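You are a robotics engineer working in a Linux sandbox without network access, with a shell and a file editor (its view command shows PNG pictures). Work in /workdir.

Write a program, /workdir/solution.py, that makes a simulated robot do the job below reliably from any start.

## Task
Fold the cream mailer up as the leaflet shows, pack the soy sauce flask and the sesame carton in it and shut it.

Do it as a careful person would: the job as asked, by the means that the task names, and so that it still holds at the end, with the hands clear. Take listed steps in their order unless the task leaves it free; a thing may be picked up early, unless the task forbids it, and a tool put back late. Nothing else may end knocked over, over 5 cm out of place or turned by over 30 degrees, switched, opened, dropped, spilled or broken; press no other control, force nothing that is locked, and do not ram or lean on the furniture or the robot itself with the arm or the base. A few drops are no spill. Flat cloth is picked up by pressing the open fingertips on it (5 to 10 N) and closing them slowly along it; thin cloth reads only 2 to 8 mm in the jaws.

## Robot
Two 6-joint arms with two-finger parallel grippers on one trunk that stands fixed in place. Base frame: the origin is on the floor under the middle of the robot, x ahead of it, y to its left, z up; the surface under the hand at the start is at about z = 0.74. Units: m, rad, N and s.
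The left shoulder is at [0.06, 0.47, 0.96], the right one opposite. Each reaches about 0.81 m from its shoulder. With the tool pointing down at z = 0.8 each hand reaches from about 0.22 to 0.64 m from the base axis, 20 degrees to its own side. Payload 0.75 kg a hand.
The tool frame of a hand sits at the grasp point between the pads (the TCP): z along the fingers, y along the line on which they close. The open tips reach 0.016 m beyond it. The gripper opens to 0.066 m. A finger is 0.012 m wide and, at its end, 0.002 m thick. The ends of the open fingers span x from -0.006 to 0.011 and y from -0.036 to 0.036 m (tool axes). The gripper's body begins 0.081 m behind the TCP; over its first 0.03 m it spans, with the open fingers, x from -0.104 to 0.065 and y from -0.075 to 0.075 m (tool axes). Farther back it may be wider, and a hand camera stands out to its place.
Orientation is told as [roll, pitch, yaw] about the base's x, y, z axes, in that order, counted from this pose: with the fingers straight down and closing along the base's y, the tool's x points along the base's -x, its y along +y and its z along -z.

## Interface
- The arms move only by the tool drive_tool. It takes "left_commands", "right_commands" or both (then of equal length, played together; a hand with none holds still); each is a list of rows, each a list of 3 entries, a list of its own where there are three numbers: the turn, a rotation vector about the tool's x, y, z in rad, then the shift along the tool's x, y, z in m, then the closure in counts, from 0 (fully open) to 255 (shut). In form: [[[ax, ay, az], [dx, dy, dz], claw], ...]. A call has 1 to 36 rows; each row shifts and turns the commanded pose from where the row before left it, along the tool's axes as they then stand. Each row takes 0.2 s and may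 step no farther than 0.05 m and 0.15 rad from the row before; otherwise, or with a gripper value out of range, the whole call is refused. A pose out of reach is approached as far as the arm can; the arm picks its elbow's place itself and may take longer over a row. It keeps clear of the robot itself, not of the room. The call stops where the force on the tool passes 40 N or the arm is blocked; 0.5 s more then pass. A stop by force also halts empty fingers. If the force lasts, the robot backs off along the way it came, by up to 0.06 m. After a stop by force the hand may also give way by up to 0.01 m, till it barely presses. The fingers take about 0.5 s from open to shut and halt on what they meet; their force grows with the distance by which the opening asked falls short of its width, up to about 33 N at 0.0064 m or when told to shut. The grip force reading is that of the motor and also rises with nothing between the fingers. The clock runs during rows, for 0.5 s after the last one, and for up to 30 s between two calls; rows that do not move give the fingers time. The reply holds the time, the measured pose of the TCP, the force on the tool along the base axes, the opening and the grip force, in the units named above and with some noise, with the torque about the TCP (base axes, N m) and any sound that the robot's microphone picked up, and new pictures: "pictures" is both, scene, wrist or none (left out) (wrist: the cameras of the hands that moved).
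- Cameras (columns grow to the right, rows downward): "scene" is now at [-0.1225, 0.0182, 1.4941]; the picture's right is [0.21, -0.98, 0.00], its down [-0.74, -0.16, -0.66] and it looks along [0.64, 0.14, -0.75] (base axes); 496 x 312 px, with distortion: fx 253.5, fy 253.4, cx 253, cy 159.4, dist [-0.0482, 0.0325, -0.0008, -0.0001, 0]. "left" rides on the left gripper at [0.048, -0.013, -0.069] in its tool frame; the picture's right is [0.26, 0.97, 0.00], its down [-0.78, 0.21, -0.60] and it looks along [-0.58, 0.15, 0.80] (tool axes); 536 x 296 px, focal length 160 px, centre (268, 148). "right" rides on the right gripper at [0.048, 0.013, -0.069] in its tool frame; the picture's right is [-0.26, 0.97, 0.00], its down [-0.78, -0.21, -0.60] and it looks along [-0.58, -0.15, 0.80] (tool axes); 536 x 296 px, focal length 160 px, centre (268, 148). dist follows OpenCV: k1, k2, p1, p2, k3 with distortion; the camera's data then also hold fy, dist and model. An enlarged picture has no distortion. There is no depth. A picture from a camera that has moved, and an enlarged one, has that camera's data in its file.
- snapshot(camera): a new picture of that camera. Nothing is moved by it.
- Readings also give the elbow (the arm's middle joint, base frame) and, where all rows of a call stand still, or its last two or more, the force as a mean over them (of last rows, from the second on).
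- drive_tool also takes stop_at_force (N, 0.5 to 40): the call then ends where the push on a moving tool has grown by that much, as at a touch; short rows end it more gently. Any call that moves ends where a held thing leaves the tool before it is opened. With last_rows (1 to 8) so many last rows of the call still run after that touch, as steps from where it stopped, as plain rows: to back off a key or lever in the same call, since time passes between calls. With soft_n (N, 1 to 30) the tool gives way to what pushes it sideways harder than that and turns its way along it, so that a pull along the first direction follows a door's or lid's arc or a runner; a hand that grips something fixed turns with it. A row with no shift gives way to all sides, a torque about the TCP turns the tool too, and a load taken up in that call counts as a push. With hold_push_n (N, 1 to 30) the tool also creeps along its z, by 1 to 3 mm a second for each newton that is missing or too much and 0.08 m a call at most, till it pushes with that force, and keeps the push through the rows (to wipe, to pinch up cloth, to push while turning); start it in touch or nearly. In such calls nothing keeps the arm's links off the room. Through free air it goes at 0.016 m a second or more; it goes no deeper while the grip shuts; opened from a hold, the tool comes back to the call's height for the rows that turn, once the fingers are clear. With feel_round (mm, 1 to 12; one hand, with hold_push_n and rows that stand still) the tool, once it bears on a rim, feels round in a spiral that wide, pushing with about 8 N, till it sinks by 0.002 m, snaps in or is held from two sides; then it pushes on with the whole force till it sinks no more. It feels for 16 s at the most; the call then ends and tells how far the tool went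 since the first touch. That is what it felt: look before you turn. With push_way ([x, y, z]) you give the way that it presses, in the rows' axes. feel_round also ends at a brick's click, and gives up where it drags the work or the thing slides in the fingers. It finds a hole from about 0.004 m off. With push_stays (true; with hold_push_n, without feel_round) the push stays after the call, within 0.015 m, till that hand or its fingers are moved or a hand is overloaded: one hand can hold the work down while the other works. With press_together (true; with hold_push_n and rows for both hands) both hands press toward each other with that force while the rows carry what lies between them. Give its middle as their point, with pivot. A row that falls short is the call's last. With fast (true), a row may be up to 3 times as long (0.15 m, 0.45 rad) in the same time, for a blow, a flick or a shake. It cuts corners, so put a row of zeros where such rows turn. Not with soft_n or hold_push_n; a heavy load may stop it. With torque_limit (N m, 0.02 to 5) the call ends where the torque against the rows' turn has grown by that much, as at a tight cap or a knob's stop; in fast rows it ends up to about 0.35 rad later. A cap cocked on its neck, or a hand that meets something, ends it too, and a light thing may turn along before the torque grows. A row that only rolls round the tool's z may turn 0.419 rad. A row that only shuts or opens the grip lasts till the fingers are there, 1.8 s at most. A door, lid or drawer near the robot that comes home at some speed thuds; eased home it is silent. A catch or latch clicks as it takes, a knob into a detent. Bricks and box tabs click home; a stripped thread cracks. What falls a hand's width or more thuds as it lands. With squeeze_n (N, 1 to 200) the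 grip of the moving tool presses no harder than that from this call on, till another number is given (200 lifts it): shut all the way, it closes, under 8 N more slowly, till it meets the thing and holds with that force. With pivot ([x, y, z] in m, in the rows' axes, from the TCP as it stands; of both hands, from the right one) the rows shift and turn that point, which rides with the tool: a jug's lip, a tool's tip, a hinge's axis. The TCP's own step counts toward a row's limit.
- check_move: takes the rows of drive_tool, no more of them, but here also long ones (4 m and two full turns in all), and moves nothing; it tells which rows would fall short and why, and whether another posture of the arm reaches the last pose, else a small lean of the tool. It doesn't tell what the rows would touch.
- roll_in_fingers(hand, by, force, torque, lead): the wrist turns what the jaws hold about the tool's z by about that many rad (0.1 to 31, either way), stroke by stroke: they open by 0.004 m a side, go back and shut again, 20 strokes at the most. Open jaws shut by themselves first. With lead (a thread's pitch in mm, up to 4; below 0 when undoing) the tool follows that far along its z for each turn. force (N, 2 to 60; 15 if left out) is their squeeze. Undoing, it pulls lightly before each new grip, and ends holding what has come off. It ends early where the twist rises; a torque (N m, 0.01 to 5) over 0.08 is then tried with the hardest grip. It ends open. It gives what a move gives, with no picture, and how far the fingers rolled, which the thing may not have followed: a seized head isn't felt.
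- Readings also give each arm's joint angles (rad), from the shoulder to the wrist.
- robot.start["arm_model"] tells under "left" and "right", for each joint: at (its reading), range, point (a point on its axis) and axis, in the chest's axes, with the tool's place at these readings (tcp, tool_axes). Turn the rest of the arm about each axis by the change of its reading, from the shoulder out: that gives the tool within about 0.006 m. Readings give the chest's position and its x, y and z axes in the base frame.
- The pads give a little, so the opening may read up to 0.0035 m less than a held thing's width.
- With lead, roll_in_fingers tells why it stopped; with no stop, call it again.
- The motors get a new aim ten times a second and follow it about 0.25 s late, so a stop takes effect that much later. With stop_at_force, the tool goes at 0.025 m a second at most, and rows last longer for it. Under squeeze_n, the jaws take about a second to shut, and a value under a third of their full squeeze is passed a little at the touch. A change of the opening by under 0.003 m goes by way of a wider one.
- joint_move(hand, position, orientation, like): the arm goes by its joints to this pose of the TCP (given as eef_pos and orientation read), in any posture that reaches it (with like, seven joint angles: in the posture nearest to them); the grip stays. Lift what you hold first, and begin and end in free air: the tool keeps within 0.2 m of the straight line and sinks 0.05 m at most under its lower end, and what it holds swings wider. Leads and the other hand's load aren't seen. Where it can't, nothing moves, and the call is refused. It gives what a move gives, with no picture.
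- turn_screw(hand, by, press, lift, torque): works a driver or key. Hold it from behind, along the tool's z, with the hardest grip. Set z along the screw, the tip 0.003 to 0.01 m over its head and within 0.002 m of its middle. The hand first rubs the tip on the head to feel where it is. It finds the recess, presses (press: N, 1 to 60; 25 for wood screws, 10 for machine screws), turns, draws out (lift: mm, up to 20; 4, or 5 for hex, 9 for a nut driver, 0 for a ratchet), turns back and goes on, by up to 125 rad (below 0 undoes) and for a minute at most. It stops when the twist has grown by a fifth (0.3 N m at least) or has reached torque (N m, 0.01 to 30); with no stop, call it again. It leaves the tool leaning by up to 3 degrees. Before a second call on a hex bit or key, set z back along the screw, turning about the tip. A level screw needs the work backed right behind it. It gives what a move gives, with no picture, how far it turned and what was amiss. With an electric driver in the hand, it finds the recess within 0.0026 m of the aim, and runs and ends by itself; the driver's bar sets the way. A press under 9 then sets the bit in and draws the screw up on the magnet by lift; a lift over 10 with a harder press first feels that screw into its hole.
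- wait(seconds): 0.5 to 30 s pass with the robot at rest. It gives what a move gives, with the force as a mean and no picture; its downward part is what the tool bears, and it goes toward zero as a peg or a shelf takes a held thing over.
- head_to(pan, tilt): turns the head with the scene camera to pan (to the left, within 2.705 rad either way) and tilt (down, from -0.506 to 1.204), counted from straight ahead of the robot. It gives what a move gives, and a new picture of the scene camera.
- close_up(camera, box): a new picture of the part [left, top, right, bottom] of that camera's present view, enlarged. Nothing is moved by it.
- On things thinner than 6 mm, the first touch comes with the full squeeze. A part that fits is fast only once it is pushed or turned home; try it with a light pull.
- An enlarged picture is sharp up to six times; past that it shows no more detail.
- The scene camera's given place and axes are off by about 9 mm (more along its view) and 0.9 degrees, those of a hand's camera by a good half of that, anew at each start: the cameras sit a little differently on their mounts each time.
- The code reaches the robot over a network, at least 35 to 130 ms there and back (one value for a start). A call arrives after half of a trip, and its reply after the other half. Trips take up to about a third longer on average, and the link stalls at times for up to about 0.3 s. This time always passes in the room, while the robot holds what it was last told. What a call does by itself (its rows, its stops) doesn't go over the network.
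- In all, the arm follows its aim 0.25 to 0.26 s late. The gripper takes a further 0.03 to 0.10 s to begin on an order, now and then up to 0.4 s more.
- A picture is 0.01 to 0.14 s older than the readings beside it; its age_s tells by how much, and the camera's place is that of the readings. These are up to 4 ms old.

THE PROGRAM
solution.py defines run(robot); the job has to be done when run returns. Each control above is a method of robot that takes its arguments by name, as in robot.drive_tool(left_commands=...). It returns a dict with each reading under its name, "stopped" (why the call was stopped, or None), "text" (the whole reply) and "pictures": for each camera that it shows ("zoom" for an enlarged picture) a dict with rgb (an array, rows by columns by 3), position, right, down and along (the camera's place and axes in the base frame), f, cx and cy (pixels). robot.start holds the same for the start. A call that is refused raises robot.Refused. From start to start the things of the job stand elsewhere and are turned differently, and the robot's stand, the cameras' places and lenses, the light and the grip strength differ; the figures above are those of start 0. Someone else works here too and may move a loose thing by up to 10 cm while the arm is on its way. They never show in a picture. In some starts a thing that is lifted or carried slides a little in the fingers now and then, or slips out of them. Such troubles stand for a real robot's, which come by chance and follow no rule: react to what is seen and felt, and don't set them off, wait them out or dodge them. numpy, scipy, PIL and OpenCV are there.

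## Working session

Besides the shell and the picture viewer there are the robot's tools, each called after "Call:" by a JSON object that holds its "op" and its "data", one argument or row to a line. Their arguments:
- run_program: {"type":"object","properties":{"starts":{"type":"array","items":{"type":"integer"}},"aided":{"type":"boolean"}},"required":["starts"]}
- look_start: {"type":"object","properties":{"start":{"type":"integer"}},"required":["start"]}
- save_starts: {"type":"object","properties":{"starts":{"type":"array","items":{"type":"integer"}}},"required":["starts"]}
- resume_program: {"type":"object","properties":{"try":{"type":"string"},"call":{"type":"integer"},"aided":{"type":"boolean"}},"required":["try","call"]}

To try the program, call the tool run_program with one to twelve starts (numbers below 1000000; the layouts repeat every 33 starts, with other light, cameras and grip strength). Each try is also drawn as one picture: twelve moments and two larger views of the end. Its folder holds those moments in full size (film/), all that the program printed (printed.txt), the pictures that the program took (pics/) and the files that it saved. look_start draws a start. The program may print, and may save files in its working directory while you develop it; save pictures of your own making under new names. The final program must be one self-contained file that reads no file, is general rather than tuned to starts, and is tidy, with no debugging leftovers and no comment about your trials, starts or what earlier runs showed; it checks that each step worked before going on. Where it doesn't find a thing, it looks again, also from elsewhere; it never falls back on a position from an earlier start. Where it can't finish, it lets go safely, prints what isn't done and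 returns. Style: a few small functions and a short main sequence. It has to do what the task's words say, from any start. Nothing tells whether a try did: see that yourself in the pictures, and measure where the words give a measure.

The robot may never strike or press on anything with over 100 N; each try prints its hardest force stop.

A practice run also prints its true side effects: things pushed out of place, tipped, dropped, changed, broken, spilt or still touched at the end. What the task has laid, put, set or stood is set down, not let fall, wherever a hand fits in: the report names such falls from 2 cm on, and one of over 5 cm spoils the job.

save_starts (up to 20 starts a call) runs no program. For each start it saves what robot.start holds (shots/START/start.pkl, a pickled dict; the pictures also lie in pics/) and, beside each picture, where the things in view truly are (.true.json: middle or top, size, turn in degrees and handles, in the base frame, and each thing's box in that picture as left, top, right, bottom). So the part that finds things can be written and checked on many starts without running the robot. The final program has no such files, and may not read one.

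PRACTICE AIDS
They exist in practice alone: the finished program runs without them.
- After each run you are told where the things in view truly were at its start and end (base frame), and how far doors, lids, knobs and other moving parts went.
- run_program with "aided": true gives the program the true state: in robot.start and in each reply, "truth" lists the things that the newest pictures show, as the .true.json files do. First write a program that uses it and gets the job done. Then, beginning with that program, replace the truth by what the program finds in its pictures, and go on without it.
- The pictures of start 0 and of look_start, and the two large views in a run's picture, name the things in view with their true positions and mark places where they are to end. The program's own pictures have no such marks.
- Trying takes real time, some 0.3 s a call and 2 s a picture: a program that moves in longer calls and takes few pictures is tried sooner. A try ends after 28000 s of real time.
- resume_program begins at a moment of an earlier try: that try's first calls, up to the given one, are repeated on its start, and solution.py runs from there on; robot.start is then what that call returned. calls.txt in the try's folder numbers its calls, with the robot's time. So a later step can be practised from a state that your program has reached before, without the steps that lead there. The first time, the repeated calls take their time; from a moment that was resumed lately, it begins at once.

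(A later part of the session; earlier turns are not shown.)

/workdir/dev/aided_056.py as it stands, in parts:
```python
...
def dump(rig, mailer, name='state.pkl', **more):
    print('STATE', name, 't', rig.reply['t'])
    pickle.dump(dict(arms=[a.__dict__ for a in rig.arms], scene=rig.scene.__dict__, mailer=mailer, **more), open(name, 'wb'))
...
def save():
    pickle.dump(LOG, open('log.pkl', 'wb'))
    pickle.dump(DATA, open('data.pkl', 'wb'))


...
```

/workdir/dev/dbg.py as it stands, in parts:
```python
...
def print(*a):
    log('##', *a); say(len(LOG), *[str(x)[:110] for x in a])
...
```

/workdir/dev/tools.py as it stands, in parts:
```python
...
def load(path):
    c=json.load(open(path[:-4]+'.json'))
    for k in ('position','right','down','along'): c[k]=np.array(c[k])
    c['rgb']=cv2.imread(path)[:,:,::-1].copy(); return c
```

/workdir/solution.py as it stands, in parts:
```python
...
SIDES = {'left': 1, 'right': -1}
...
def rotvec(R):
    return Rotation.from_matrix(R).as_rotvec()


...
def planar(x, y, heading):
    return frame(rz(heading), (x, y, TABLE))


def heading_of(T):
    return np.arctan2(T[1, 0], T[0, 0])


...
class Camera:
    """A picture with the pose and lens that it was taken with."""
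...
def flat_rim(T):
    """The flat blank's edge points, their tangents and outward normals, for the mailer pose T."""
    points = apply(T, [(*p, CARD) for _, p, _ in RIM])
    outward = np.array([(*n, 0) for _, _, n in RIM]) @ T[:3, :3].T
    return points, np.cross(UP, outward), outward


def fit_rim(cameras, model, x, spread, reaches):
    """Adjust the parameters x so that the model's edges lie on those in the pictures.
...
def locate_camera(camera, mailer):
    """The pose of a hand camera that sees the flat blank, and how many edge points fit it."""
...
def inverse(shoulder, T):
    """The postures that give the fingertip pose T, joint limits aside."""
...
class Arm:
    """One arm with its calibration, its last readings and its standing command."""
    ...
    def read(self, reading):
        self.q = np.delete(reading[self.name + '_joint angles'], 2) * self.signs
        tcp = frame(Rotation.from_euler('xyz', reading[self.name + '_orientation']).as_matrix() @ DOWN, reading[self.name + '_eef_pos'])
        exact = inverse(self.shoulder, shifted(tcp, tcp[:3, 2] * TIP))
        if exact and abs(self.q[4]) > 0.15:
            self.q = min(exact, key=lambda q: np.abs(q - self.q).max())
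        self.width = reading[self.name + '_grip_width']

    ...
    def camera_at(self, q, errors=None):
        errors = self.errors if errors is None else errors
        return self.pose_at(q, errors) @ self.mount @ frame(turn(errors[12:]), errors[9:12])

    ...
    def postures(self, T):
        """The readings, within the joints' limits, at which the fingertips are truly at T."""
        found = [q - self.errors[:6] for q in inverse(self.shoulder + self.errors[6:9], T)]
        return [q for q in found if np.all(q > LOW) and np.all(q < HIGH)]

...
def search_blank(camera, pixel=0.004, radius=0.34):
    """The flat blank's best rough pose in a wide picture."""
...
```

```bash
cd /workdir; head -60 runs/083_start20/calls.txt | cut -c1-260; cat runs/083_start20/printed.txt; cat runs/083_start20/pics/029_right.json; cat mont.py; cat dev/dbg.py; cat dev/dry.py
```

```text
1 1.4 s joint_move
2 3.5 s joint_move
3 3.6 s snapshot
4 5.0 s head_to
5 5.3 s close_up
6 5.4 s close_up
7 7.2 s joint_move
8 7.2 s snapshot
9 9.1 s joint_move
10 9.1 s snapshot
11 11.6 s joint_move
12 11.7 s snapshot
13 14.7 s joint_move
14 14.7 s snapshot
15 20.0 s joint_move
16 20.1 s snapshot
17 23.8 s joint_move
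18 23.8 s snapshot
19 25.9 s joint_move
20 26.0 s snapshot
21 28.3 s joint_move
22 28.3 s close_up
23 28.7 s close_up
24 31.1 s joint_move
25 31.2 s snapshot
26 33.0 s joint_move
27 33.0 s snapshot
28 35.3 s joint_move
29 35.3 s snapshot
30 37.6 s joint_move
31 37.7 s snapshot
32 41.7 s joint_move
33 41.8 s snapshot
34 44.9 s joint_move
35 44.9 s snapshot
36 46.9 s joint_move
37 47.0 s snapshot
38 49.5 s joint_move
39 49.5 s close_up
40 51.8 s drive_tool
41 54.2 s drive_tool
42 56.0 s joint_move
43 57.8 s drive_tool
44 60.2 s drive_tool
45 61.9 s joint_move
46 62.0 s close_up
47 64.4 s joint_move
48 64.5 s snapshot
49 66.1 s joint_move
50 66.2 s snapshot
51 68.5 s joint_move
52 68.6 s snapshot
53 70.9 s joint_move
54 71.0 s snapshot
55 75.0 s joint_move
56 75.1 s snapshot
57 78.1 s joint_move
58 78.2 s snapshot
59 80.1 s joint_move
60 80.2 s snapshot
calibrate: the right hand's pictures do not agree
calibrate: the right hand's pictures do not agree
calibrate: the right hand's pictures do not agree
calibrate: the right hand's pictures do not agree
calibrate: the right hand's pictures do not agree
Not done: folding the mailer, packing the flask, packing the carton, shutting the mailer (the right hand's pictures do not agree).
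{"position": [0.2262, 0.0322, 0.9215], "right": [-0.8263, 0.5625, 0.0299], "down": [0.4302, 0.596, 0.678], "along": [0.3635, 0.5731, -0.7344], "f": 160.0, "cx": 268.0, "cy": 148.0, "age_s": 0.047}import sys, cv2, numpy as np
def mont(files,out,cols=2,scale=1.0):
    ims=[cv2.imread(f) for f in files]
    ims=[cv2.resize(i,None,fx=scale,fy=scale,interpolation=cv2.INTER_CUBIC if scale>1 else cv2.INTER_AREA) for i in ims]
    for i,f in zip(ims,files): cv2.putText(i,f.split('/')[-1][:-4],(3,12),0,0.4,(0,0,255),1)
    h=max(i.shape[0] for i in ims); w=max(i.shape[1] for i in ims)
    rows=(len(ims)+cols-1)//cols
    M=np.zeros((rows*h,cols*w,3),np.uint8)
    for k,i in enumerate(ims): M[k//cols*h:k//cols*h+i.shape[0],k%cols*w:k%cols*w+i.shape[1]]=i
    cv2.imwrite(out,M)
if __name__=='__main__':
    mont(sys.argv[4:],sys.argv[1],int(sys.argv[2]),float(sys.argv[3]))


import pickle, sys, time, traceback
np.set_printoptions(precision=4, suppress=True, linewidth=200)
LOG, DATA, G = [], [], {}
say = print
SHOW = {'crease', 'draw_blank', 'roll', 'latch', 'put', 'shut_lid', 'tuck_flap', 'take_wall', 'fold_right_ears', 'bring_box'}
def log(*a):
    with open('log.txt', 'a') as f: say(*a, file=f)
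def print(*a):
    log('##', *a); say(len(LOG), *[str(x)[:110] for x in a])
def short(n):
    return ''.join(w[0] for w in n.split()) if ' ' in n else n[:2] if n in ('lid', 'flap') else n[0]
def panel_name(n):
    return n[13:].replace('wall top', 'top').replace(' wall', '').replace('lid wing', 'wing').replace('tuck flap', 'flap')
PIV = {'cream mailer': (0, 0), 'cream mailer front wall': (-0.059, 0), 'cream mailer back wall': (0.059, 0), 'cream mailer left outer wall': (0, 0.0982), 'cream mailer right outer wall': (0, -0.0982)}
def true_pose(truth):
    th = {t['name']: t for t in truth}
    if 'cream mailer' not in th: return None
    a = np.array([PIV[n] for n in PIV if n in th]); b = np.array([th[n].get('pivot', th[n]['centre'])[:2] for n in PIV if n in th])
    a0, b0 = a - a.mean(0), b - b.mean(0)
    h = np.arctan2((a0[:, 0] * b0[:, 1] - a0[:, 1] * b0[:, 0]).sum(), (a0 * b0).sum())
    if len(a) < 3: h = np.radians(th['cream mailer']['yaw'] + 90)
    return planar(*(b.mean(0) - rz(h)[:2, :2] @ a.mean(0)), h)
def where(depth=2):
    f = sys._getframe(depth)
    while f.f_code.co_name in ('touch', 'insist', 'try_move', '<listcomp>', '<genexpr>', 'check_ear', 'hover'): f = f.f_back
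    return f.f_code.co_name, f.f_lineno
def keep(label, cam, more='', **k):
    rig, box = G['rig'], G.get('box'); truth = G.get('truth') or []; s = ''
    if box:
        T = true_pose(truth); inv = np.linalg.inv(box.pose)
        if T is not None:
            if 'W' not in G: G['W'] = box.pose @ np.linalg.inv(T)
            d = inv @ G['W'] @ T
            s = ' d=%.0f,%.0f,%.1f t%.0f' % (*d[:2, 3] * 1000, np.degrees(heading_of(d)), next(t['tilt'] for t in truth if t['name'] == 'cream mailer'))
        old = G.setdefault('now', {})
        for t in truth:
            if 'now' in t and abs(t['now'] - old.get(t['name'], 0)) > 3.5: s += ' %s=%.0f' % (short(panel_name(t['name'])), t['now']); old[t['name']] = t['now']
        s += ' | ' + ' '.join('%s%d,%d,%d w%.1f' % (a.name[0].upper(), *(1000 * (inv @ a.pose)[:3, 3]).round(), 1000 * a.width) for a in rig.arms if np.abs((inv @ a.pose)[1, 3]) < 0.26)
    log(len(LOG), label, '%.0fs' % G.get('t', 0), s, more, G.pop('heard', ''))
    LOG.append(dict(label=label, cam=dict(cam.__dict__), M=box and box.pose, angles=box and dict(box.angles), truth=truth, W=G.get('W'), hands=[(a.pose, a.width, a.side) for a in rig.arms], **k))
class Spy:
    def __init__(self, robot): self.robot, self.start, self.Refused = robot, robot.start, robot.Refused
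    def __getattr__(self, name):
        def call(**k):
            r = getattr(self.robot, name)(**k)
            if r.get('pictures'): G['truth'] = r.get('truth')
            G['t'] = r.get('t', G.get('t', 0))
            if r.get('stopped'): log('  STOP', re.sub(r'stopped in |hand|stops so far.*', '', r['stopped'])[:70])
            G['heard'] = G.get('heard', '') + ' '.join(re.findall('heard:.*', r['text']))
            return r
        return call
def wrap(cls, name):
    def deco(f):
        old = getattr(cls, name); setattr(cls, name, lambda self, *a, **k: f(old, self, *a, **k))
    return deco
@wrap(Rig, '__init__')
def _(old, self, robot): old(self, Spy(robot)); G.clear(); G['rig'] = self
@wrap(Mailer, '__init__')
def _(old, self, *a): old(self, *a); G['box'] = self
@wrap(Mailer, 'locate')
def _(old, self, cam, *a):
    r = old(self, cam, *a); G['cam'], G['share'] = cam, r[2]
    if r[2] < 0.55 or a[0] > 0.1: keep('relocate', cam, 'fit %.2f' % r[2], found=r)
    return r
@wrap(Mailer, 'look')
def _(old, self, *a, **k):
    r = old(self, *a, **k)
    true = {panel_name(t['name']): t['now'] for t in G.get('truth') or [] if 'now' in t}
    keep('LOOK %s:%d' % where(3), G['cam'], 'fit %.2f ' % G['share'] + ' '.join('%s?%.0f' % (short(n), v) for n, v in self.angles.items() if n in a or abs(true.get(n, v) - v) > 4)); return r
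@wrap(Item, 'match')
def _(old, self, cam, *a):
    score, T = r = old(self, cam, *a); t = next((t for t in G.get('truth') or [] if t['name'] == self.name), None); s = ''
    if t:
        d = np.linalg.inv(G['W'] @ frame(rz(np.radians(t['yaw'] + 90)), t['centre'])) @ T
        s = 'err %.0f,%.0f,%.0f z%.3f t%.0f' % (*1000 * d[:2, 3], np.degrees(heading_of(d)), t['foot_top_z'][0], t['tilt'])
    keep('%s %s' % (self.name[-6:], where(3)[0]), cam, '%.2f %s' % (score, s), item=T); return r
@wrap(Rig, 'move')
def _(old, self, *a, **k):
    name, line = where(3)
    try: old(self, *a, **k)
    except Failed:
        keep('FAILED %s:%d' % (name, line), G['box'].picture(0)); raise
    if name in SHOW and sys._getframe(2).f_code.co_name not in ('insist', 'touch'): keep('%s:%d' % (name, line), G['box'].picture(0))
@wrap(Rig, 'note')
def _(old, self, reply):
    old(self, reply)
    for a in self.arms: DATA.append((a.name, a.command.copy(), a.q.copy(), np.array(reply[a.name + '_ft_force']), reply[a.name + '_torque'], a.press, a.lead.copy(), a.width, G.get('t')))
    return reply
_better = Stage.better
def better(self, *a):
    M = _better(self, *a)
    log('  place', M[:2, 3].round(3), np.degrees(heading_of(M)).round(), 'ease %.2f clear %.3f' % (self.ease(M), self.room.clearance(M, self.strips)), 'from %.2f' % self.ease(a[0])); return M
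Stage.better = better
_let_go = let_go
def let_go(rig):
    if 'box' in G: keep('before let_go', G['box'].picture(0))
    _let_go(rig)
_run = run
def run(robot):
    try: _run(robot)
    except Exception as e:
        log(traceback.format_exc()); say('CRASH', repr(e)[:100], [f.name for f in traceback.extract_tb(e.__traceback__)][2:])
    pickle.dump(LOG, open('log.pkl', 'wb')); pickle.dump(DATA, open('data.pkl', 'wb'))
_raise_ear = raise_ear
def raise_ear(rig, box, end, dip):
    r = _raise_ear(rig, box, end, dip); log('  bite', dip, r, '%.1f' % (1000 * [d[7] for d in DATA if d[0] == 'left'][-2])); return r
"offline dry run of solution.py (built WITHOUT dbg) on seen layouts: kinematics only.  python3 dev/dry.py [-v] layouts..."
import sys,pickle,json,glob,itertools
import numpy as np
exec(open('/workdir/solution.py').read())
args=sys.argv[1:]; V=bool(args and args[0]=='-v' and args.pop(0))
LAY=pickle.load(open('/workdir/dev/layouts.pkl','rb'))
def tag():
    f=sys._getframe(2)
    while f.f_code.co_name in('move','touch','insist','<listcomp>','play'): f=f.f_back
    return f.f_code.co_name
_t=Arm.target
def target(self,T,o,p):
    last=self.posture(self.aim); r=_t(self,T,o,p); q=self.posture(T)
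    if np.abs(q-last).max()>0.45: print('!! fast joint',tag(),self.name,np.degrees(q).round())
    TRACE.append((self.name,T,o,q,tag())); return r
Arm.target=target
def play(self,rows,**kw):
    self.clicks+=2; n=max(len(r) for r in rows.values()); CLOCK[0]+=0.2*n+0.6*np.ceil(n/36)
    for a in rows:
        for t in rows[a]:
            r=a.row(*t)
            if np.linalg.norm(r[0])>0.15 or np.linalg.norm(r[1])>0.05: print('!! long row',tag(),a.name,np.linalg.norm(r[0]),np.linalg.norm(r[1]))
        a.q=a.posture(a.aim); a.width=(a.opening and a.opening+0.0005) or (0.05 if tag() in('pick','put') else 0.008)
    if V: print('  %.0fs'%CLOCK[0],tag(),*[np.degrees(a.q).round().astype(int) for a in self.arms])
Rig.play=play
def jump(self,arm,T):
    arm.q=arm.posture(T); arm.command=arm.q; arm.aim=T; CLOCK[0]+=2.5
Rig.jump=jump
Rig.wait=lambda self,s: CLOCK.__setitem__(0,CLOCK[0]+s)
Rig.hand_view=lambda self,a: None
class Fake:
    class Refused(Exception): pass
Mailer.look=lambda self,*a,**k: self.pose
def calibrate(*a): pass
def find_blank(rig):
    m=l['cream mailer']; return planar(*m['centre'][:2],np.radians(m['yaw']+90))
def find_board(rig):
    f,c=l['soy sauce flask'],l['sesame carton']
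    return apply(planar(*(np.add(f['centre'],c['centre'])/2)[:2],np.radians(f['yaw']-3)),[(*p,0) for p in rectangle(-.085,-.085,.085,.085)])[:,:2]
def true_item(n): return frame(rz(np.radians(l[n]['yaw']+90)),(*l[n]['centre'][:2],0.748))
Item.find=lambda self,rig: true_item(self.name)
Item.match=lambda self,cam,pose,*a: (1,pose)
flip=itertools.cycle((False,True))
def packed(*a): return next(flip)
_better = Stage.better
def better(self, *a):
    M = _better(self, *a)
    print('  %d,%d,%d e%.2f c%d' % (*1000*M[:2, 3], np.degrees(heading_of(M)), self.ease(M), 1000*self.room.clearance(M,self.strips)),end=''); return M
Stage.better = better
_cg=choose_grip
def choose_grip(arm,pose):
    g=_cg(arm,pose); print('  grip tilt %.0f e%.2f'%(np.degrees(np.arcsin(g[2,1])),arm.ease(shifted(g,0.09*UP))),end=''); return g
corners=np.array(list(itertools.product((-0.028,0.028),(-0.075,0.075),(-0.097,-0.125)))+list(itertools.product((-0.104,),(-0.024,0.024),(-0.1,-0.15)))+list(itertools.product((0.065,),(-0.03,0.03),(-0.083,-0.115)))+list(itertools.product((-0.035,0.035),(-0.035,0.035),(-0.24,))))
for n in (map(int,args) if args else LAY):
    l=LAY[n]; TRACE=[]; CLOCK=[0.0]
    r=Fake(); r.start=pickle.load(open(f'/workdir/shots/{n}/start.pkl','rb'))
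    print('==',n,end=''); A={k:Arm(k,r.start) for k in SIDES}
    run(r); print(' least', sorted({(round(min(A[nm].ease(T) for nm,T,o,q,g in TRACE if g==tg),2),tg) for tg in {t[4] for t in TRACE}})[:3],end=''); print('  time %.0f'%CLOCK[0])
    seen=set()
    for nm,T,o,q,tg in TRACE:
        P=apply(T,corners)
        if P[:,2].min()<TABLE+0.004 and (tg,nm,'t') not in seen: seen.add((tg,nm,'t')); print('!! table',tg,nm,round(P[:,2].min()-TABLE,3))
        if ((P[:,0]<0.19)&(P[:,2]<0.845)).any() and (tg,nm,'p') not in seen: seen.add((tg,nm,'p')); print('!! platform',tg,nm)
        for it,size in ((FLASK.name,(.119,.05)),(CARTON.name,(.085,.052))):
            d=apply(np.linalg.inv(true_item(it)),np.r_[P,T[None,:3,3]])
            if nm=='right' and tg not in('pick','put','shut_lid') and ((np.abs(d[:,:2])<np.array(size)/2+0.02).all(1)&(d[:,2]<0.035)).any() and (tg,it) not in seen: seen.add((tg,it)); print('!! near',it,tg)
```

```bash
cd /workdir; python3 - <<'E'
from PIL import Image
ims=[Image.open(f'runs/083_start20/pics/{n}.png') for n in ['029_right','031_right','033_right','036_right','038_right','041_right','043_right','004_scene']]
W=Image.new('RGB',(536*3,312*3))
for i,m in enumerate(ims): W.paste(m,(i%3*536,i//3*312))
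W.save('/tmp/a.png')
E
```

```text
(no output)
```

View /tmp/a.png

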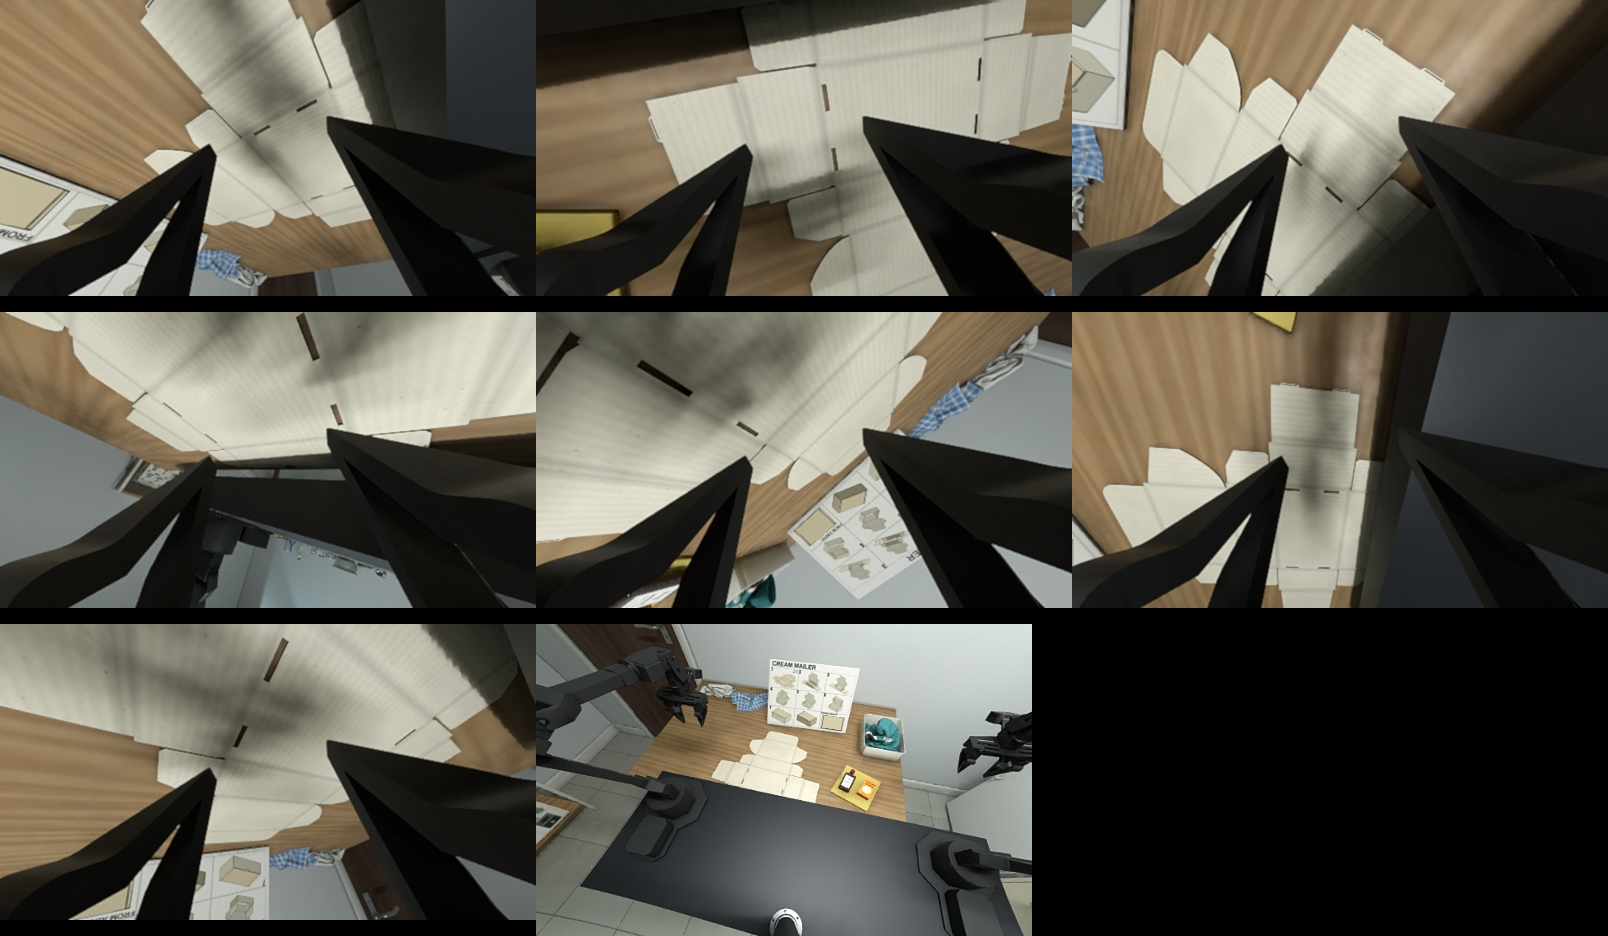

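Call:
{"op": "save_starts", "data": {
  "starts": [20,21,22,23,24,25]
}}

```text
shots/20: start.pkl, pics/000_scene.true.json, pics/000_right.true.json, pics/000_left.true.json
shots/21: start.pkl, pics/000_scene.true.json, pics/000_right.true.json, pics/000_left.true.json
shots/22: start.pkl, pics/000_scene.true.json, pics/000_right.true.json, pics/000_left.true.json
shots/23: start.pkl, pics/000_scene.true.json, pics/000_right.true.json, pics/000_left.true.json
shots/24: start.pkl, pics/000_scene.true.json, pics/000_right.true.json, pics/000_left.true.json
shots/25: start.pkl, pics/000_scene.true.json, pics/000_right.true.json, pics/000_left.true.json
```

```bash
cd /workdir; cat dev/track.py; ls shots; python3 -c "
import pickle
L=pickle.load(open('dev/layouts.pkl','rb'))
print(list(L)); print(list(L[0])); print(L[0]['cream mailer'])
for n,l in L.items(): print(n, l['cream mailer']['centre'][:2], l['cream mailer']['yaw'], l['soy sauce flask']['centre'][:2], l['soy sauce flask']['yaw'], l['sesame carton']['centre'][:2])
"
```

```text
# ---------------------------------------------------------------- following the mailer as it is folded

def make_layout():
    """The flat blank as a map, a cell a millimetre: the number of the panel there, or 0."""
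    layout = np.zeros((800, 800), np.uint8)
    for number, outline in [*enumerate((panel[3] for panel in PANELS.values()), 1), *((0, slot) for slot in SLOTS)]:
        cv2.fillPoly(layout, [np.int32(np.round(16 * (1000 * np.array(outline)[:, ::-1] + 400)))], number, shift=4)
    return layout


LAYOUT = make_layout()


def first_hits(eye, points, frames):
    """Along the ray from the eye through each point: where card is first met (1 at the point), and how well that face is lit."""
    depth, light = np.full(len(points), np.inf), np.full(len(points), -1.0)
    for number, name in enumerate(PANELS, 1):
        origin, ends = (apply(np.linalg.inv(frames[name]), p) for p in (eye, points))
        t = (CARD * (origin[2] > 0) - origin[2]) / (ends[:, 2] - origin[2])
        cells = np.clip(np.round(1000 * (origin + t[:, None] * (ends - origin)) + 400), 0, 799).astype(int)
        nearer = (LAYOUT[cells[:, 0], cells[:, 1]] == number) & (t > 0) & (t < depth)
        depth[nearer], light[nearer] = t[nearer], np.sign(origin[2]) * frames[name][2, 2]
    return depth, light


class Outline:
    """The edges that a camera sees on the mailer in about this state, each with its brighter side inward."""

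    def __init__(self, camera, M, angles):
        frames, eye = folded(angles), apply(np.linalg.inv(M), camera.pose[:3, 3])
        self.panels, flat, normals = (np.array(column) for column in zip(*EDGES))
        facing = {name: apply(np.linalg.inv(T), eye) for name, T in frames.items()}
        sight = np.array([facing[name] for name in self.panels])
        self.points, self.normals = np.c_[flat, CARD * (sight[:, 2] > 0)], np.c_[normals, np.zeros(len(flat))]
        points, _, outward = self.at(np.eye(4), angles)
        (depth, inside), (beyond, outside) = (first_hits(eye, points + d * outward, frames) for d in (-0.002, 0.003))
        slant = ((sight - self.points) * self.normals).sum(1)
        darker = outside > inside
        keep = ((np.abs(depth - 1) < 0.002) & (np.abs(inside - outside) > 0.45) & (np.abs(sight[:, 2]) > 0.2 * np.abs(slant)) &
                (beyond > np.where(darker, 1.02, 0.995)) & ((inside > 0.4) | (points[:, 2] > 0.01)))
        self.points[darker & (slant > 0), 2] = CARD - self.points[darker & (slant > 0), 2]
        self.points += 0.001 * self.normals * np.char.endswith(self.panels, 'top')[:, None]
        self.normals[darker] *= -1
        self.panels, self.points, self.normals = self.panels[keep], self.points[keep], self.normals[keep]

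    def at(self, M, angles):
        """The points, their tangents and outward normals."""
        frames = folded(angles)
        T = M @ np.array([frames[name] for name in self.panels])
        flat = self.points, np.cross(UP, self.normals), self.normals
        points, tangents, outward = (np.einsum('nij,nj->ni', T[:, :3, :3], v) for v in flat)
        return points + T[:, :3, 3], tangents, outward


class Contrast:
    """The edges in a picture, blurred for a search in steps of this size near this point. Its darkest `floor` percent count as plain."""

    def __init__(self, camera, point, step, floor=0):
        self.camera, self.step = camera, step
        span = step * camera.focal[0] / np.linalg.norm(point - camera.pose[:3, 3])
        blue = camera.rgb[..., 2].astype(np.float32)
        blue = np.log(np.maximum(blue, np.percentile(blue, floor)) + 15)
        slopes = np.dstack(np.gradient(cv2.GaussianBlur(blue, (0, 0), 0.6 * span))[::-1])
        self.slopes = slopes / (np.linalg.norm(slopes, axis=2, keepdims=True) + 0.07 / span)

    def match(self, edges, shifts=np.zeros((1, 3))):
        """How well each edge point is borne out (-1 to 1), for each of the shifts."""
        pixels = np.float32(self.camera.project(edges[0] + shifts[:, None]))
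        return -(cv2.remap(self.slopes, pixels, None, cv2.INTER_LINEAR) * edge_normals(self.camera, self.camera.pose, *edges)[1]).sum(2)

    def search(self, edges_at, pose, reach, sweep, radius):
        """The best match on a grid around the pose, for a thing of this radius, and the pose there."""
        grid = np.arange(-round(reach / self.step), round(reach / self.step) + 1) * self.step
        shifts = np.array([(x, y, 0) for x in grid for y in grid])
        found = []
        for angle in np.linspace(-sweep, sweep, 2 * int(radius * sweep / self.step) + 1):
            T = pose @ frame(rz(angle))
            scores = self.match(edges_at(T), shifts).mean(1)
            found.append((scores.max(), shifted(T, shifts[scores.argmax()])))
        return max(found, key=lambda match: match[0])


def fit_mailer(camera, M, angles, loose, tipped):
    """Adjust the pose and the loose creases to the picture. Returns them and the share of edge points that fit."""
    def state(x):
        return nudged(M, x), {**angles, **dict(zip(loose, x[6:]))}

    x = np.r_[np.zeros(6), [angles[name] for name in loose]]
    give = 1 if tipped else 0.01
    spread = np.r_[0.002, 0.002, 0.001 * give, 0.01 * give, 0.01 * give, 0.02, [2.0] * len(loose)]
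    for reaches in ((8, 5), (4, 3, 2)):
        outline = Outline(camera, *state(x))
        x, (count,) = fit_rim([camera], lambda x: [(camera.pose, *outline.at(*state(x)))], x, spread, reaches)
    M, angles = state(x)
    pixels, normals = edge_normals(camera, camera.pose, *outline.at(M, angles))
    clear = camera.sees(pixels) & (camera.sample(np.stack([pixels - 2 * normals, pixels + 2 * normals], 1))[..., 0].min(1) > 45)
    return M, angles, count / max(clear.sum(), 60)


def scan_crease(contrast, M, angles, name):
    """The angle of one crease that best explains the picture."""
    def score(angle):
        state = {**angles, name: angle}
        return (contrast.match(Outline(contrast.camera, M, state).at(M, state)) - 0.2).sum() + 3 * (angle == angles[name])

    step = 2.5 if name in ('back', 'lid') else 5
    return max([angles[name], *np.arange(-10, 116, step)], key=score)


class Mailer:
    """What is known of the mailer: its pose, and the angles of the creases that have been bent."""

    def __init__(self, rig, pose):
        self.rig, self.pose, self.angles, self.locked = rig, pose, {}, set()

    def __getitem__(self, crease):
        return self.angles.get(crease, 0)

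    def bend(self, crease):
        """The crease's angle, or 0 where that is too small to be told from flat."""
        return self[crease] * (self[crease] > 15)

    def expect(self, angles=(), pose=None, lock=False):
        """Take note of what a step should have brought about. Locked creases are no longer measured."""
        self.angles.update(angles)
        self.locked.update(angles if lock else ())
        self.pose = self.pose if pose is None else pose

    def picture(self, margin):
        corners = [(x, y, z) for x in (-0.1 - margin, 0.1 + margin) for y in (-0.2 - margin, 0.2 + margin) for z in (0, 0.2)]
        return self.rig.zoom(apply(self.pose, corners), 0)

    def locate(self, camera, reach, sweep, step, doubtful, tipped):
        angles = {**dict.fromkeys(doubtful, 0), **self.angles}
        contrast, outline = Contrast(camera, self.pose[:3, 3], step, 35), Outline(camera, self.pose, angles)
        _, pose = contrast.search(lambda T: outline.at(T, angles), self.pose, reach, sweep, 0.12)
        if tipped and doubtful:
            pose = fit_mailer(camera, pose, angles, [], tipped)[0]
        for name in doubtful:
            angles[name] = scan_crease(contrast, pose, angles, name)
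        pose, angles, share = fit_mailer(camera, pose, angles, [name for name in angles if name not in self.locked], tipped)
        return frame(rz(heading_of(pose)), (*pose[:2, 3], self.pose[2, 3])), angles, share

    def look(self, *doubtful, held=False):
        """Find the mailer anew, near its last place or else farther off. The doubtful creases may stand at any angle."""
        known = self.pose, self.angles
        for enough, tipped in ((0.6, held), (0.52, True), (0.44, True)):
            pose, angles, share = self.locate(self.picture(0), 0.021, 0.13, 0.003, doubtful, tipped)
            if share > enough:
                self.pose, self.angles = pose, angles
                return pose
            self.pose, self.angles, _ = self.locate(self.picture(0.1), 0.13, 0.6, 0.006, doubtful, tipped)
        self.pose, self.angles = known
        raise Failed('the mailer is not seen where and as it should be')
0
1
10
11
12
13
14
15
16
17
18
19
2
20
21
22
23
24
25
3
4
5
6
7
8
9
[0, 1, 2, 3, 4, 5, 6, 7, 8, 9, 10, 11, 12, 13, 14, 15, 16, 17, 18, 19]
['cream mailer', 'soy sauce flask', 'cream mailer inside', 'sesame carton', 'cream mailer front wall', 'cream mailer left front ear', 'cream mailer left outer wall', 'cream mailer right front ear', 'cream mailer back wall', 'cream mailer right outer wall', 'cream mailer left wall top', 'cream mailer left back ear', 'cream mailer right wall top', 'yellow board', 'cream mailer right back ear', 'cream mailer left inner wall']
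{'name': 'cream mailer', 'centre': [0.381, 0.134, 0.741], 'size': [0.196, 0.118, 0.003], 'yaw': -63.0, 'tilt': 0, 'foot_top_z': [0.74, 0.743], 'box': [218, 173, 279, 211]}
0 [0.381, 0.134] -63.0 [0.408, -0.181] -7.0 [0.494, -0.194]
1 [0.362, 0.128] -91.0 [0.405, -0.341] 124.0 [0.357, -0.268]
2 [0.372, 0.175] -62.0 [0.397, -0.285] 99.0 [0.385, -0.199]
3 [0.301, 0.162] -101.0 [0.358, -0.365] 99.0 [0.346, -0.279]
4 [0.374, 0.215] -72.0 [0.468, -0.222] -159.0 [0.387, -0.251]
5 [0.373, 0.225] -75.0 [0.447, -0.108] -126.0 [0.395, -0.178]
6 [0.353, 0.266] -65.0 [0.357, -0.133] -113.0 [0.323, -0.212]
7 [0.321, 0.211] -107.0 [0.392, -0.279] -145.0 [0.32, -0.327]
8 [0.331, 0.117] -85.0 [0.384, -0.302] -20.0 [0.464, -0.334]
9 [0.471, 0.287] -64.0 [0.619, -0.222] -172.0 [0.533, -0.233]
10 [0.368, 0.177] -80.0 [0.444, -0.21] -160.0 [0.362, -0.239]
11 [0.345, 0.142] -69.0 [0.33, -0.306] 91.0 [0.329, -0.22]
12 [0.297, 0.103] -75.0 [0.422, -0.269] -176.0 [0.336, -0.274]
13 [0.347, 0.24] -115.0 [0.36, -0.224] -10.0 [0.446, -0.241]
14 [0.274, 0.127] -110.0 [0.352, -0.257] -13.0 [0.437, -0.278]
15 [0.319, 0.122] -62.0 [0.431, -0.308] 77.0 [0.452, -0.224]
16 [0.359, 0.13] -71.0 [0.403, -0.256] 170.0 [0.317, -0.24]
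17 [0.361, 0.155] -63.0 [0.342, -0.347] 82.0 [0.356, -0.261]
18 [0.337, 0.267] -102.0 [0.431, -0.107] 165.0 [0.347, -0.084]
19 [0.28, 0.176] -103.0 [0.383, -0.254] 119.0 [0.342, -0.177]
```

```bash
cd /workdir; export OMP_NUM_THREADS=1; python3 - <<'E'
import pickle,json
L=pickle.load(open('dev/layouts.pkl','rb'))
for n in range(20,26):
    d={}
    for c in ('scene','left','right'):
        t=json.load(open(f'shots/{n}/pics/000_{c}.true.json'))
        t=t if isinstance(t,list) else t.get('things',t)
        for x in t: d[x['name']]=x
    L[n]=l=d
    print(n, l['cream mailer']['centre'][:2], l['cream mailer']['yaw'], [(k,l[k]['centre'][:2], l[k]['yaw']) for k in ('soy sauce flask','sesame carton') if k in l])
pickle.dump(L,open('dev/layouts.pkl','wb'))
E
cat > dev/offcal.py <<'E'
"offline calibration from a run's pictures: python3 dev/offcal.py runs/X"
import sys,glob,json,pickle
from PIL import Image
exec(open('/workdir/solution.py').read())
np.set_printoptions(precision=2,suppress=True,linewidth=200)
def pic(f):
    d=json.load(open(f[:-4]+'.json')); d['rgb']=np.array(Image.open(f).convert('RGB')); return d
def load(run):
    fs=sorted(glob.glob(run+'/pics/*.png'),key=lambda f:(int(f.split('/')[-1].split('_')[0]),f))
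    return [f for f in fs if '/000_' not in f]
if __name__=='__main__':
  for run in sys.argv[1:]:
    n=int(run.split('start')[1].strip('/'))
    start=pickle.load(open(f'/workdir/shots/{n}/start.pkl','rb'))
    fs=load(run)
    wide=Camera(pic(fs[1]))
    M=search_blank(wide)
    x,_=fit_rim([wide], lambda x: [(wide.pose, *flat_rim(planar(*x)))], np.r_[M[:2, 3], heading_of(M)], np.array([0.01, 0.01, 0.03]), (5, 3, 2))
    M=planar(*x); print(run,'M',x[:2]*1000,np.degrees(x[2]))
    for name in SIDES:
        arm=Arm(name,start); views=[]
        for f in [f for f in fs if name in f][:7]:
            cam=Camera(pic(f))
            T=cam.pose@np.linalg.inv(arm.mount)
            q=max(arm.postures(T) or inverse(arm.shoulder,T),key=lambda q:q[4])
            count,pose=locate_camera(cam,M)
            d=np.linalg.inv(cam.pose)@pose
            print(f.split('/')[-1],count,'q',np.degrees(q).round(),'shift',(pose[:3,3]-cam.pose[:3,3])*1000,'turn',np.degrees(rotvec(d[:3,:3])))
            if count>60: views.append((q,pose))
        spread = np.r_[np.radians([1.5, 1, 1, 4, 2, 4]), [0.01] * 3, [0.004] * 3, [0.01] * 3]
        def costs(errors):
            misses = [np.linalg.inv(pose) @ arm.camera_at(q, errors) for q, pose in views]
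            return np.concatenate([np.r_[m[:3, 3] / 0.0006, rotvec(m[:3, :3]) / 0.003] for m in misses] + [errors / spread])
        fit = least_squares(costs, np.zeros(15), x_scale=spread, loss='soft_l1')
        print(fit.fun[:-15].reshape(-1,6)); print(fit.fun[-15:], 'median',np.median(np.abs(fit.fun)))
E
python3 dev/offcal.py runs/083_start20
```

```text
20 [0.279, 0.213] -93.0 [('soy sauce flask', [0.358, -0.148], -108.0), ('sesame carton', [0.33, -0.23], -115.0)]
21 [0.268, 0.127] -92.0 [('soy sauce flask', [0.351, -0.165], -65.0), ('sesame carton', [0.387, -0.244], -72.0)]
22 [0.377, 0.26] -57.0 [('soy sauce flask', [0.356, -0.122], -91.0), ('sesame carton', [0.354, -0.209], -98.0)]
23 [0.34, 0.068] -108.0 [('soy sauce flask', [0.443, -0.348], 145.0), ('sesame carton', [0.373, -0.297], 138.0)]
24 [0.394, 0.137] -62.0 [('soy sauce flask', [0.517, -0.246], -119.0), ('sesame carton', [0.474, -0.321], -126.0)]
25 [0.308, 0.206] -54.0 [('soy sauce flask', [0.345, -0.216], 8.0), ('sesame carton', [0.432, -0.205], 1.0)]
runs/083_start20 M [318.73 239.1 ] -3.016758664519893
008_left.png 127 q [-42.  14. 114.   0.  47.   0.] shift [42.33 26.04  1.25] turn [0.91 0.83 2.05]
010_left.png 104 q [-58.  21. 117.  42.  49.  18.] shift [42.73 23.14  3.19] turn [1.19 0.71 1.82]
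013_left.png 31 q [-27.  26. 108. -33.  59. -31.] shift [11.36 18.32 12.59] turn [-0.24 -0.04  4.6 ]
015_left.png 104 q [ -58.   15.  131.   69.   32. -168.] shift [46.41 25.76  2.98] turn [-1.47 -1.52  0.29]
018_left.png 125 q [-26.  16. 131. -70.  32. 169.] shift [34.74 21.67  1.72] turn [-0.87 -2.33 -0.4 ]
020_left.png 170 q [-42.  21.  96.   0.  74. -41.] shift [43.17 26.31 -0.53] turn [-1.31  2.02  1.69]
023_left.png 94 q [-42.  13. 129.  -1.  18.  31.] shift [40.56 24.65  1.06] turn [ 1.5  -0.98  1.38]
[[-0.6   0.31  0.14 -0.15  0.88 -0.35]
 [ 0.09 -1.1  -0.37  0.1  -0.3  -0.13]
 [ 0.45  0.03 -0.79  0.41 -1.69  0.87]
 [ 0.21 -2.37  1.04 -0.68 -0.22  0.48]
 [ 0.67  1.45  0.54  0.64  0.08 -0.55]
 [-0.94  0.53 -0.45 -0.2   0.82 -0.16]]
[-0.24  0.24  0.04  0.56  0.66 -0.22  4.27  2.4   0.27 -0.45  0.28  0.37 -0.42 -0.01  0.02] median 0.4166004687790116
029_right.png 79 q [70. 50. 51.  0. 74. -0.] shift [11.62 31.98 47.57] turn [ 7.47 -6.8   0.3 ]
031_right.png 54 q [59. 55. 52. 32. 70. 44.] shift [ 1.1  39.34 18.86] turn [-2.35 -5.46  1.75]
033_right.png 66 q [ 81.  54.  54. -29.  80. -49.] shift [33.99 23.05 33.02] turn [2.06 1.03 2.95]
036_right.png 87 q [  61.   55.   53.   35.   52. -118.] shift [24.45  4.85  9.95] turn [3.65 2.07 4.26]
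038_right.png 125 q [ 78.  56.  52. -35.  52. 117.] shift [ 47.11  32.76 -10.34] turn [-2.28  0.07  1.04]
041_right.png 87 q [ 70.  47.  51.   0.  94. -41.] shift [24.05 33.34 38.91] turn [ 4.36 -0.69  5.74]
043_right.png 72 q [70. 53. 55. -0. 52. 30.] shift [ 28.21 -11.21   2.78] turn [ 1.51 -0.13 -0.26]
[[-21.71 -36.8   29.29 -23.1   25.86   5.75]
 [ 16.56   0.85   0.15  18.46   0.27  -0.81]
 [-15.73  -0.54   0.16  -0.09   0.08   0.52]
 [  0.94  20.01 -56.97  -2.2   -0.3   -3.86]
 [ -0.69 -32.66   7.32   1.72  -0.33 -12.34]
 [ 57.81   9.56  -2.91  -0.12 -14.06   2.23]]
[-1.4   1.76  0.27 -0.59  0.52  0.39  0.31  3.72  3.56 -0.14 -1.45 -2.15  1.96  3.3   1.35] median 1.9586757241212183
```

```bash
cd /workdir; export OMP_NUM_THREADS=1; for n in 21 22 23; do python3 dev/offcal.py runs/083_start$n | grep -v '^ \[\|^\[\[' | cut -c1-130 > /tmp/oc_$n.txt; done & for n in 24 25; do python3 dev/offcal.py runs/083_start$n | grep -v '^ \[\|^\[\[' | cut -c1-130 > /tmp/oc_$n.txt; done; wait; for n in 21 22 23 24 25; do grep 'M \|median' /tmp/oc_$n.txt; awk '/png/{printf "%s ", $2}' /tmp/oc_$n.txt; echo; done; cat runs/083_start24/printed.txt; sed -n 38,110p runs/083_start24/calls.txt | awk '{printf "%s:%s ", $1, substr($4,1,5)}'
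```

```text
runs/083_start21 M [267.82 142.73] -2.739824757991735
[-0.38  0.11  0.18  0.6   0.13  0.37  0.14  1.33 -0.05  0.24  0.88 -0.02 -0.39  0.4   0.32] median 0.40210299596335225
[-1.09 -0.1  -0.07  0.9   1.22 -0.05  0.38  1.38  0.04  0.15 -0.19  1.3   0.1   0.28  0.17] median 0.23367277449301194
138 117 102 133 95 158 103 197 107 140 83 119 162 150 
runs/083_start22 M [388.23 268.38] 33.46597756202033
[-0.01  0.23 -0.39  0.11  0.26  0.68  1.05  0.84  0.13 -0.41 -0.11  0.36  0.5  -0.25 -0.02] median 0.2561600720560977
[-0.45 -0.04  0.14  0.58  0.33  0.36  1.67  0.71  0.07  0.61  0.29  0.   -0.56 -0.08 -0.08] median 0.4494687183224686
145 135 123 130 105 183 112 225 166 213 178 140 203 230 
runs/083_start23 M [333.25  54.16] -17.870397477584017
[ 0.6   0.01  0.22 -0.41  0.53 -0.86 -0.46 -1.19  0.08  0.41  1.92 -1.65 -0.76 -0.09 -0.24] median 0.5534268377520868
[-1.01  0.03 -0.05  1.36 -0.68 -0.15 -0.93 -2.12  0.28 -0.34  0.58  0.62 -0.57  0.08  0.08] median 0.4534478749996207
163 131 124 135 110 191 123 184 147 146 103 135 163 146 
runs/083_start24 M [409.04 142.18] 28.05728384983598
[ 0.04  0.46 -0.85 -0.26 -0.67 -0.09  0.79  0.78  0.19  1.24 -0.77 -1.66  0.16  0.88  0.38] median 0.3813029152326883
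[-0.03  0.17  0.17 -0.24  0.32  0.43  1.48  0.73 -0.17  0.31  0.75  2.64  0.17 -0.42 -0.27] median 0.30722412575449437
141 132 170 125 103 201 131 239 156 190 157 122 247 155 
runs/083_start25 M [306.47 196.76] 35.97557150117609
[-0.42  0.46 -0.61  0.4   0.01  0.78 -0.31 -0.82  0.12 -0.38  1.09  2.9  -0.12 -0.24 -0.01] median 0.40440467857641615
[-0.29 -0.57 -0.14  0.8   0.21 -1.42  0.42 -1.15 -0.31 -0.05 -0.77 -1.05 -0.73  0.21  0.01] median 0.27930627057836055
121 102 106 131 75 173 110 215 176 191 109 146 212 167 
raise_wall: a move was stopped: left hand out of reach, approached as far as the arm can: row 9 (row 9: the arm would meet the robot's body; short by 0.004 m and 0.017 rad)
38:joint 39:close 40:snaps 41:close 42:drive 43:drive 44:drive 45:drive 46:joint 47:drive 48:drive 49:joint 50:close 51:drive 52:close 53:drive 54:drive 55:drive 56:drive 57:drive 58:close 59:drive 60:drive 61:drive 62:drive 63:wait 64:drive 65:drive 66:close 67:close 68:drive 69:close 70:drive 71:drive 72:drive 73:drive 74:drive 75:close 76:drive 77:drive 78:drive 79:drive 80:wait 81:drive 82:drive 83:close 84:close 85:drive 86:close 87:drive 88:drive 89:close 90:drive 91:wait 92:drive 93:close 94:drive 95:wait 96:drive 97:close 98:drive 99:close 100:drive 101:close 102:drive 103:drive 104:close 105:drive 106:drive 107:drive 108:drive 109:drive 110:drive 
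```

```bash
cd /workdir; export OMP_NUM_THREADS=1; (python3 dev/dry.py 20 21 22 0 2 4 5 6 9 10 11 12 13 > /tmp/d1.txt &  python3 dev/dry.py 23 24 25 1 3 7 8 14 15 16 17 18 19 > /tmp/d2.txt; wait); cat /tmp/d1.txt /tmp/d2.txt | sed 's/np.float64//g' | cut -c1-330
```

```text
== 20  430,180,-14 e0.32 c45  390,180,-13 e0.21 c34  355,115,13 e0.19 c68  grip tilt 0 e0.59  grip tilt 0 e0.81 least [((0.13), 'put'), ((0.16), 'crease'), ((0.2), 'roll')]  time 425
!! near soy sauce flask roll
== 21  430,180,-14 e0.32 c31  390,180,-13 e0.21 c23  355,115,13 e0.19 c108  grip tilt 0 e0.51  grip tilt 0 e0.58 least [((0.13), 'put'), ((0.16), 'crease'), ((0.2), 'roll')]  time 428
== 22  431,183,-14 e0.31 c18  390,180,-13 e0.21 c14  355,115,13 e0.19 c41  grip tilt 0 e0.47  grip tilt 0 e0.67 least [((0.13), 'put'), ((0.16), 'crease'), ((0.2), 'roll')]  time 426
!! near soy sauce flask roll
== 0  430,180,-14 e0.32 c26  390,180,-13 e0.21 c22  355,115,13 e0.19 c44  366,148,32 e0.17 c10  grip tilt 0 e0.55  grip tilt 0 e0.64 least [((0.13), 'put'), ((0.16), 'crease'), ((0.18), 'draw_blank')]  time 436
== 2  430,180,-14 e0.32 c65  390,180,-13 e0.21 c70  355,115,13 e0.19 c52  grip tilt 0 e0.63  grip tilt 0 e0.54 least [((0.13), 'put'), ((0.16), 'crease'), ((0.2), 'raise_ear')]  time 427
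== 4  430,180,-14 e0.32 c53  390,180,-13 e0.21 c63  355,115,13 e0.19 c60  grip tilt 0 e0.64  grip tilt 0 e0.77 least [((0.13), 'put'), ((0.16), 'crease'), ((0.2), 'roll')]  time 425
== 5  443,230,-14 e0.29 c16  372,203,-16 e0.19 c16  355,115,13 e0.19 c40  grip tilt 0 e0.48  grip tilt 0 e0.71 least [((0.13), 'put'), ((0.16), 'crease'), ((0.17), 'latch')]  time 436
== 6  430,180,-14 e0.32 c24  390,183,-13 e0.20 c17  355,115,13 e0.19 c50  grip tilt 0 e0.59  grip tilt 0 e0.82 least [((0.13), 'put'), ((0.16), 'crease'), ((0.2), 'roll')]  time 425
!! near soy sauce flask roll
== 9  477,182,-13 e0.20 c14  415,174,-13 e0.16 c11  408,65,13 e0.18 c9  457,304,30 e0.15 c9  grip tilt 11 e0.36  grip tilt 0 e0.56 least [((0.15), 'fold_ear'), ((0.15), 'raise_ear'), ((0.17), 'put')]  time 436
== 10  430,180,-14 e0.32 c43  390,180,-13 e0.21 c49  355,115,13 e0.19 c71  grip tilt 0 e0.70  grip tilt 0 e0.76 least [((0.13), 'put'), ((0.16), 'crease'), ((0.17), 'raise_ear')]  time 429
== 11  430,180,-14 e0.32 c99  390,180,-13 e0.21 c106  355,115,13 e0.19 c86  grip tilt 0 e0.80  grip tilt 0 e0.74 least [((0.13), 'put'), ((0.16), 'crease'), ((0.18), 'raise_ear')]  time 426
== 12  430,180,-14 e0.32 c105  390,180,-13 e0.21 c100  355,115,13 e0.19 c139  grip tilt 0 e0.73  grip tilt 0 e0.80 least [((0.13), 'put'), ((0.16), 'crease'), ((0.18), 'raise_ear')]  time 429
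== 13  430,180,-14 e0.32 c78  390,180,-13 e0.21 c73  355,115,13 e0.19 c80  332,249,-4 e0.16 c-7  grip tilt 0 e0.66  grip tilt 0 e0.53 least [((0.13), 'put'), ((0.16), 'crease'), ((0.16), 'take_ear')]  time 438
== 23  430,180,-14 e0.32 c107  390,180,-13 e0.21 c124  355,115,13 e0.19 c94  345,139,2 e0.13 c0  grip tilt 0 e0.61  grip tilt 0 e0.69 least [((0.13), 'put'), ((0.13), 'raise_ear'), ((0.16), 'crease')]  time 440
== 24  430,180,-14 e0.32 c43  390,180,-13 e0.21 c60  355,115,13 e0.19 c30  377,152,35 e0.16 c9  grip tilt 0 e0.66  grip tilt 0 e0.67 least [((0.13), 'put'), ((0.14), 'draw_blank'), ((0.16), 'crease')]  time 447
== 25  430,180,-14 e0.32 c41  390,180,-13 e0.21 c44  355,115,13 e0.19 c105  307,216,30 e0.18 c2  grip tilt 0 e0.72  grip tilt 0 e0.68 least [((-0.33), 'draw_blank'), ((0.13), 'put'), ((0.16), 'crease')]  time 440
!! platform draw_blank left
== 1  430,180,-14 e0.32 c92  390,180,-13 e0.21 c109  355,115,13 e0.19 c79  358,172,2 e0.17 c17  grip tilt 0 e0.66  grip tilt 0 e0.67 least [((0.13), 'put'), ((0.16), 'crease'), ((0.18), 'raise_ear')]  time 439
== 3  430,180,-14 e0.32 c122  390,180,-13 e0.21 c150  355,115,13 e0.19 c137  grip tilt 0 e0.76  grip tilt 0 e0.75 least [((0.13), 'put'), ((0.16), 'crease'), ((0.16), 'take_ear')]  time 428
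== 7  430,180,-14 e0.32 c126  390,180,-13 e0.21 c121  355,115,13 e0.19 c114  316,224,-8 e0.17 c10  grip tilt 0 e0.87  grip tilt 0 e0.84 least [((0.13), 'put'), ((0.16), 'crease'), ((0.18), 'take_ear')]  time 441
== 8  430,180,-14 e0.32 c122  390,180,-13 e0.21 c139  355,115,13 e0.19 c110  grip tilt 0 e0.73  grip tilt 0 e0.55 least [((0.11), 'raise_ear'), ((0.13), 'put'), ((0.16), 'crease')]  time 431
== 14  430,180,-14 e0.32 c81  390,180,-13 e0.21 c105  355,115,13 e0.19 c158  270,133,-14 e0.17 c12  grip tilt 0 e0.73  grip tilt 0 e0.56 least [((0.13), 'put'), ((0.16), 'crease'), ((0.17), 'take_ear')]  time 441
== 15  430,180,-14 e0.32 c101  390,180,-13 e0.21 c93  355,115,13 e0.19 c105  grip tilt 0 e0.60  grip tilt 0 e0.65 least [((0.13), 'put'), ((0.16), 'crease'), ((0.2), 'roll')]  time 432
== 16  430,180,-14 e0.32 c87  390,180,-13 e0.21 c98  355,115,13 e0.19 c74  grip tilt 0 e0.63  grip tilt 0 e0.75 least [((0.11), 'raise_ear'), ((0.13), 'put'), ((0.16), 'crease')]  time 431
== 17  430,180,-14 e0.32 c77  390,180,-13 e0.21 c94  355,115,13 e0.19 c64  grip tilt 0 e0.82  grip tilt 0 e0.75 least [((0.13), 'put'), ((0.16), 'crease'), ((0.18), 'raise_ear')]  time 426
== 18  451,243,-16 e0.22 c16  377,259,-19 e0.13 c7  323,134,11 e0.18 c14  329,266,-4 e0.17 c9  grip tilt 0 e0.51  grip tilt -7 e0.45 least [((0.09), 'roll_right_side'), ((0.11), 'roll'), ((0.12), 'fold_right_ears')]  time 435
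== 19  430,180,-14 e0.32 c42  390,180,-13 e0.21 c34  355,115,13 e0.19 c112  grip tilt 0 e0.60  grip tilt 0 e0.57 least [((0.13), 'put'), ((0.16), 'crease'), ((0.2), 'roll')]  time 429
```

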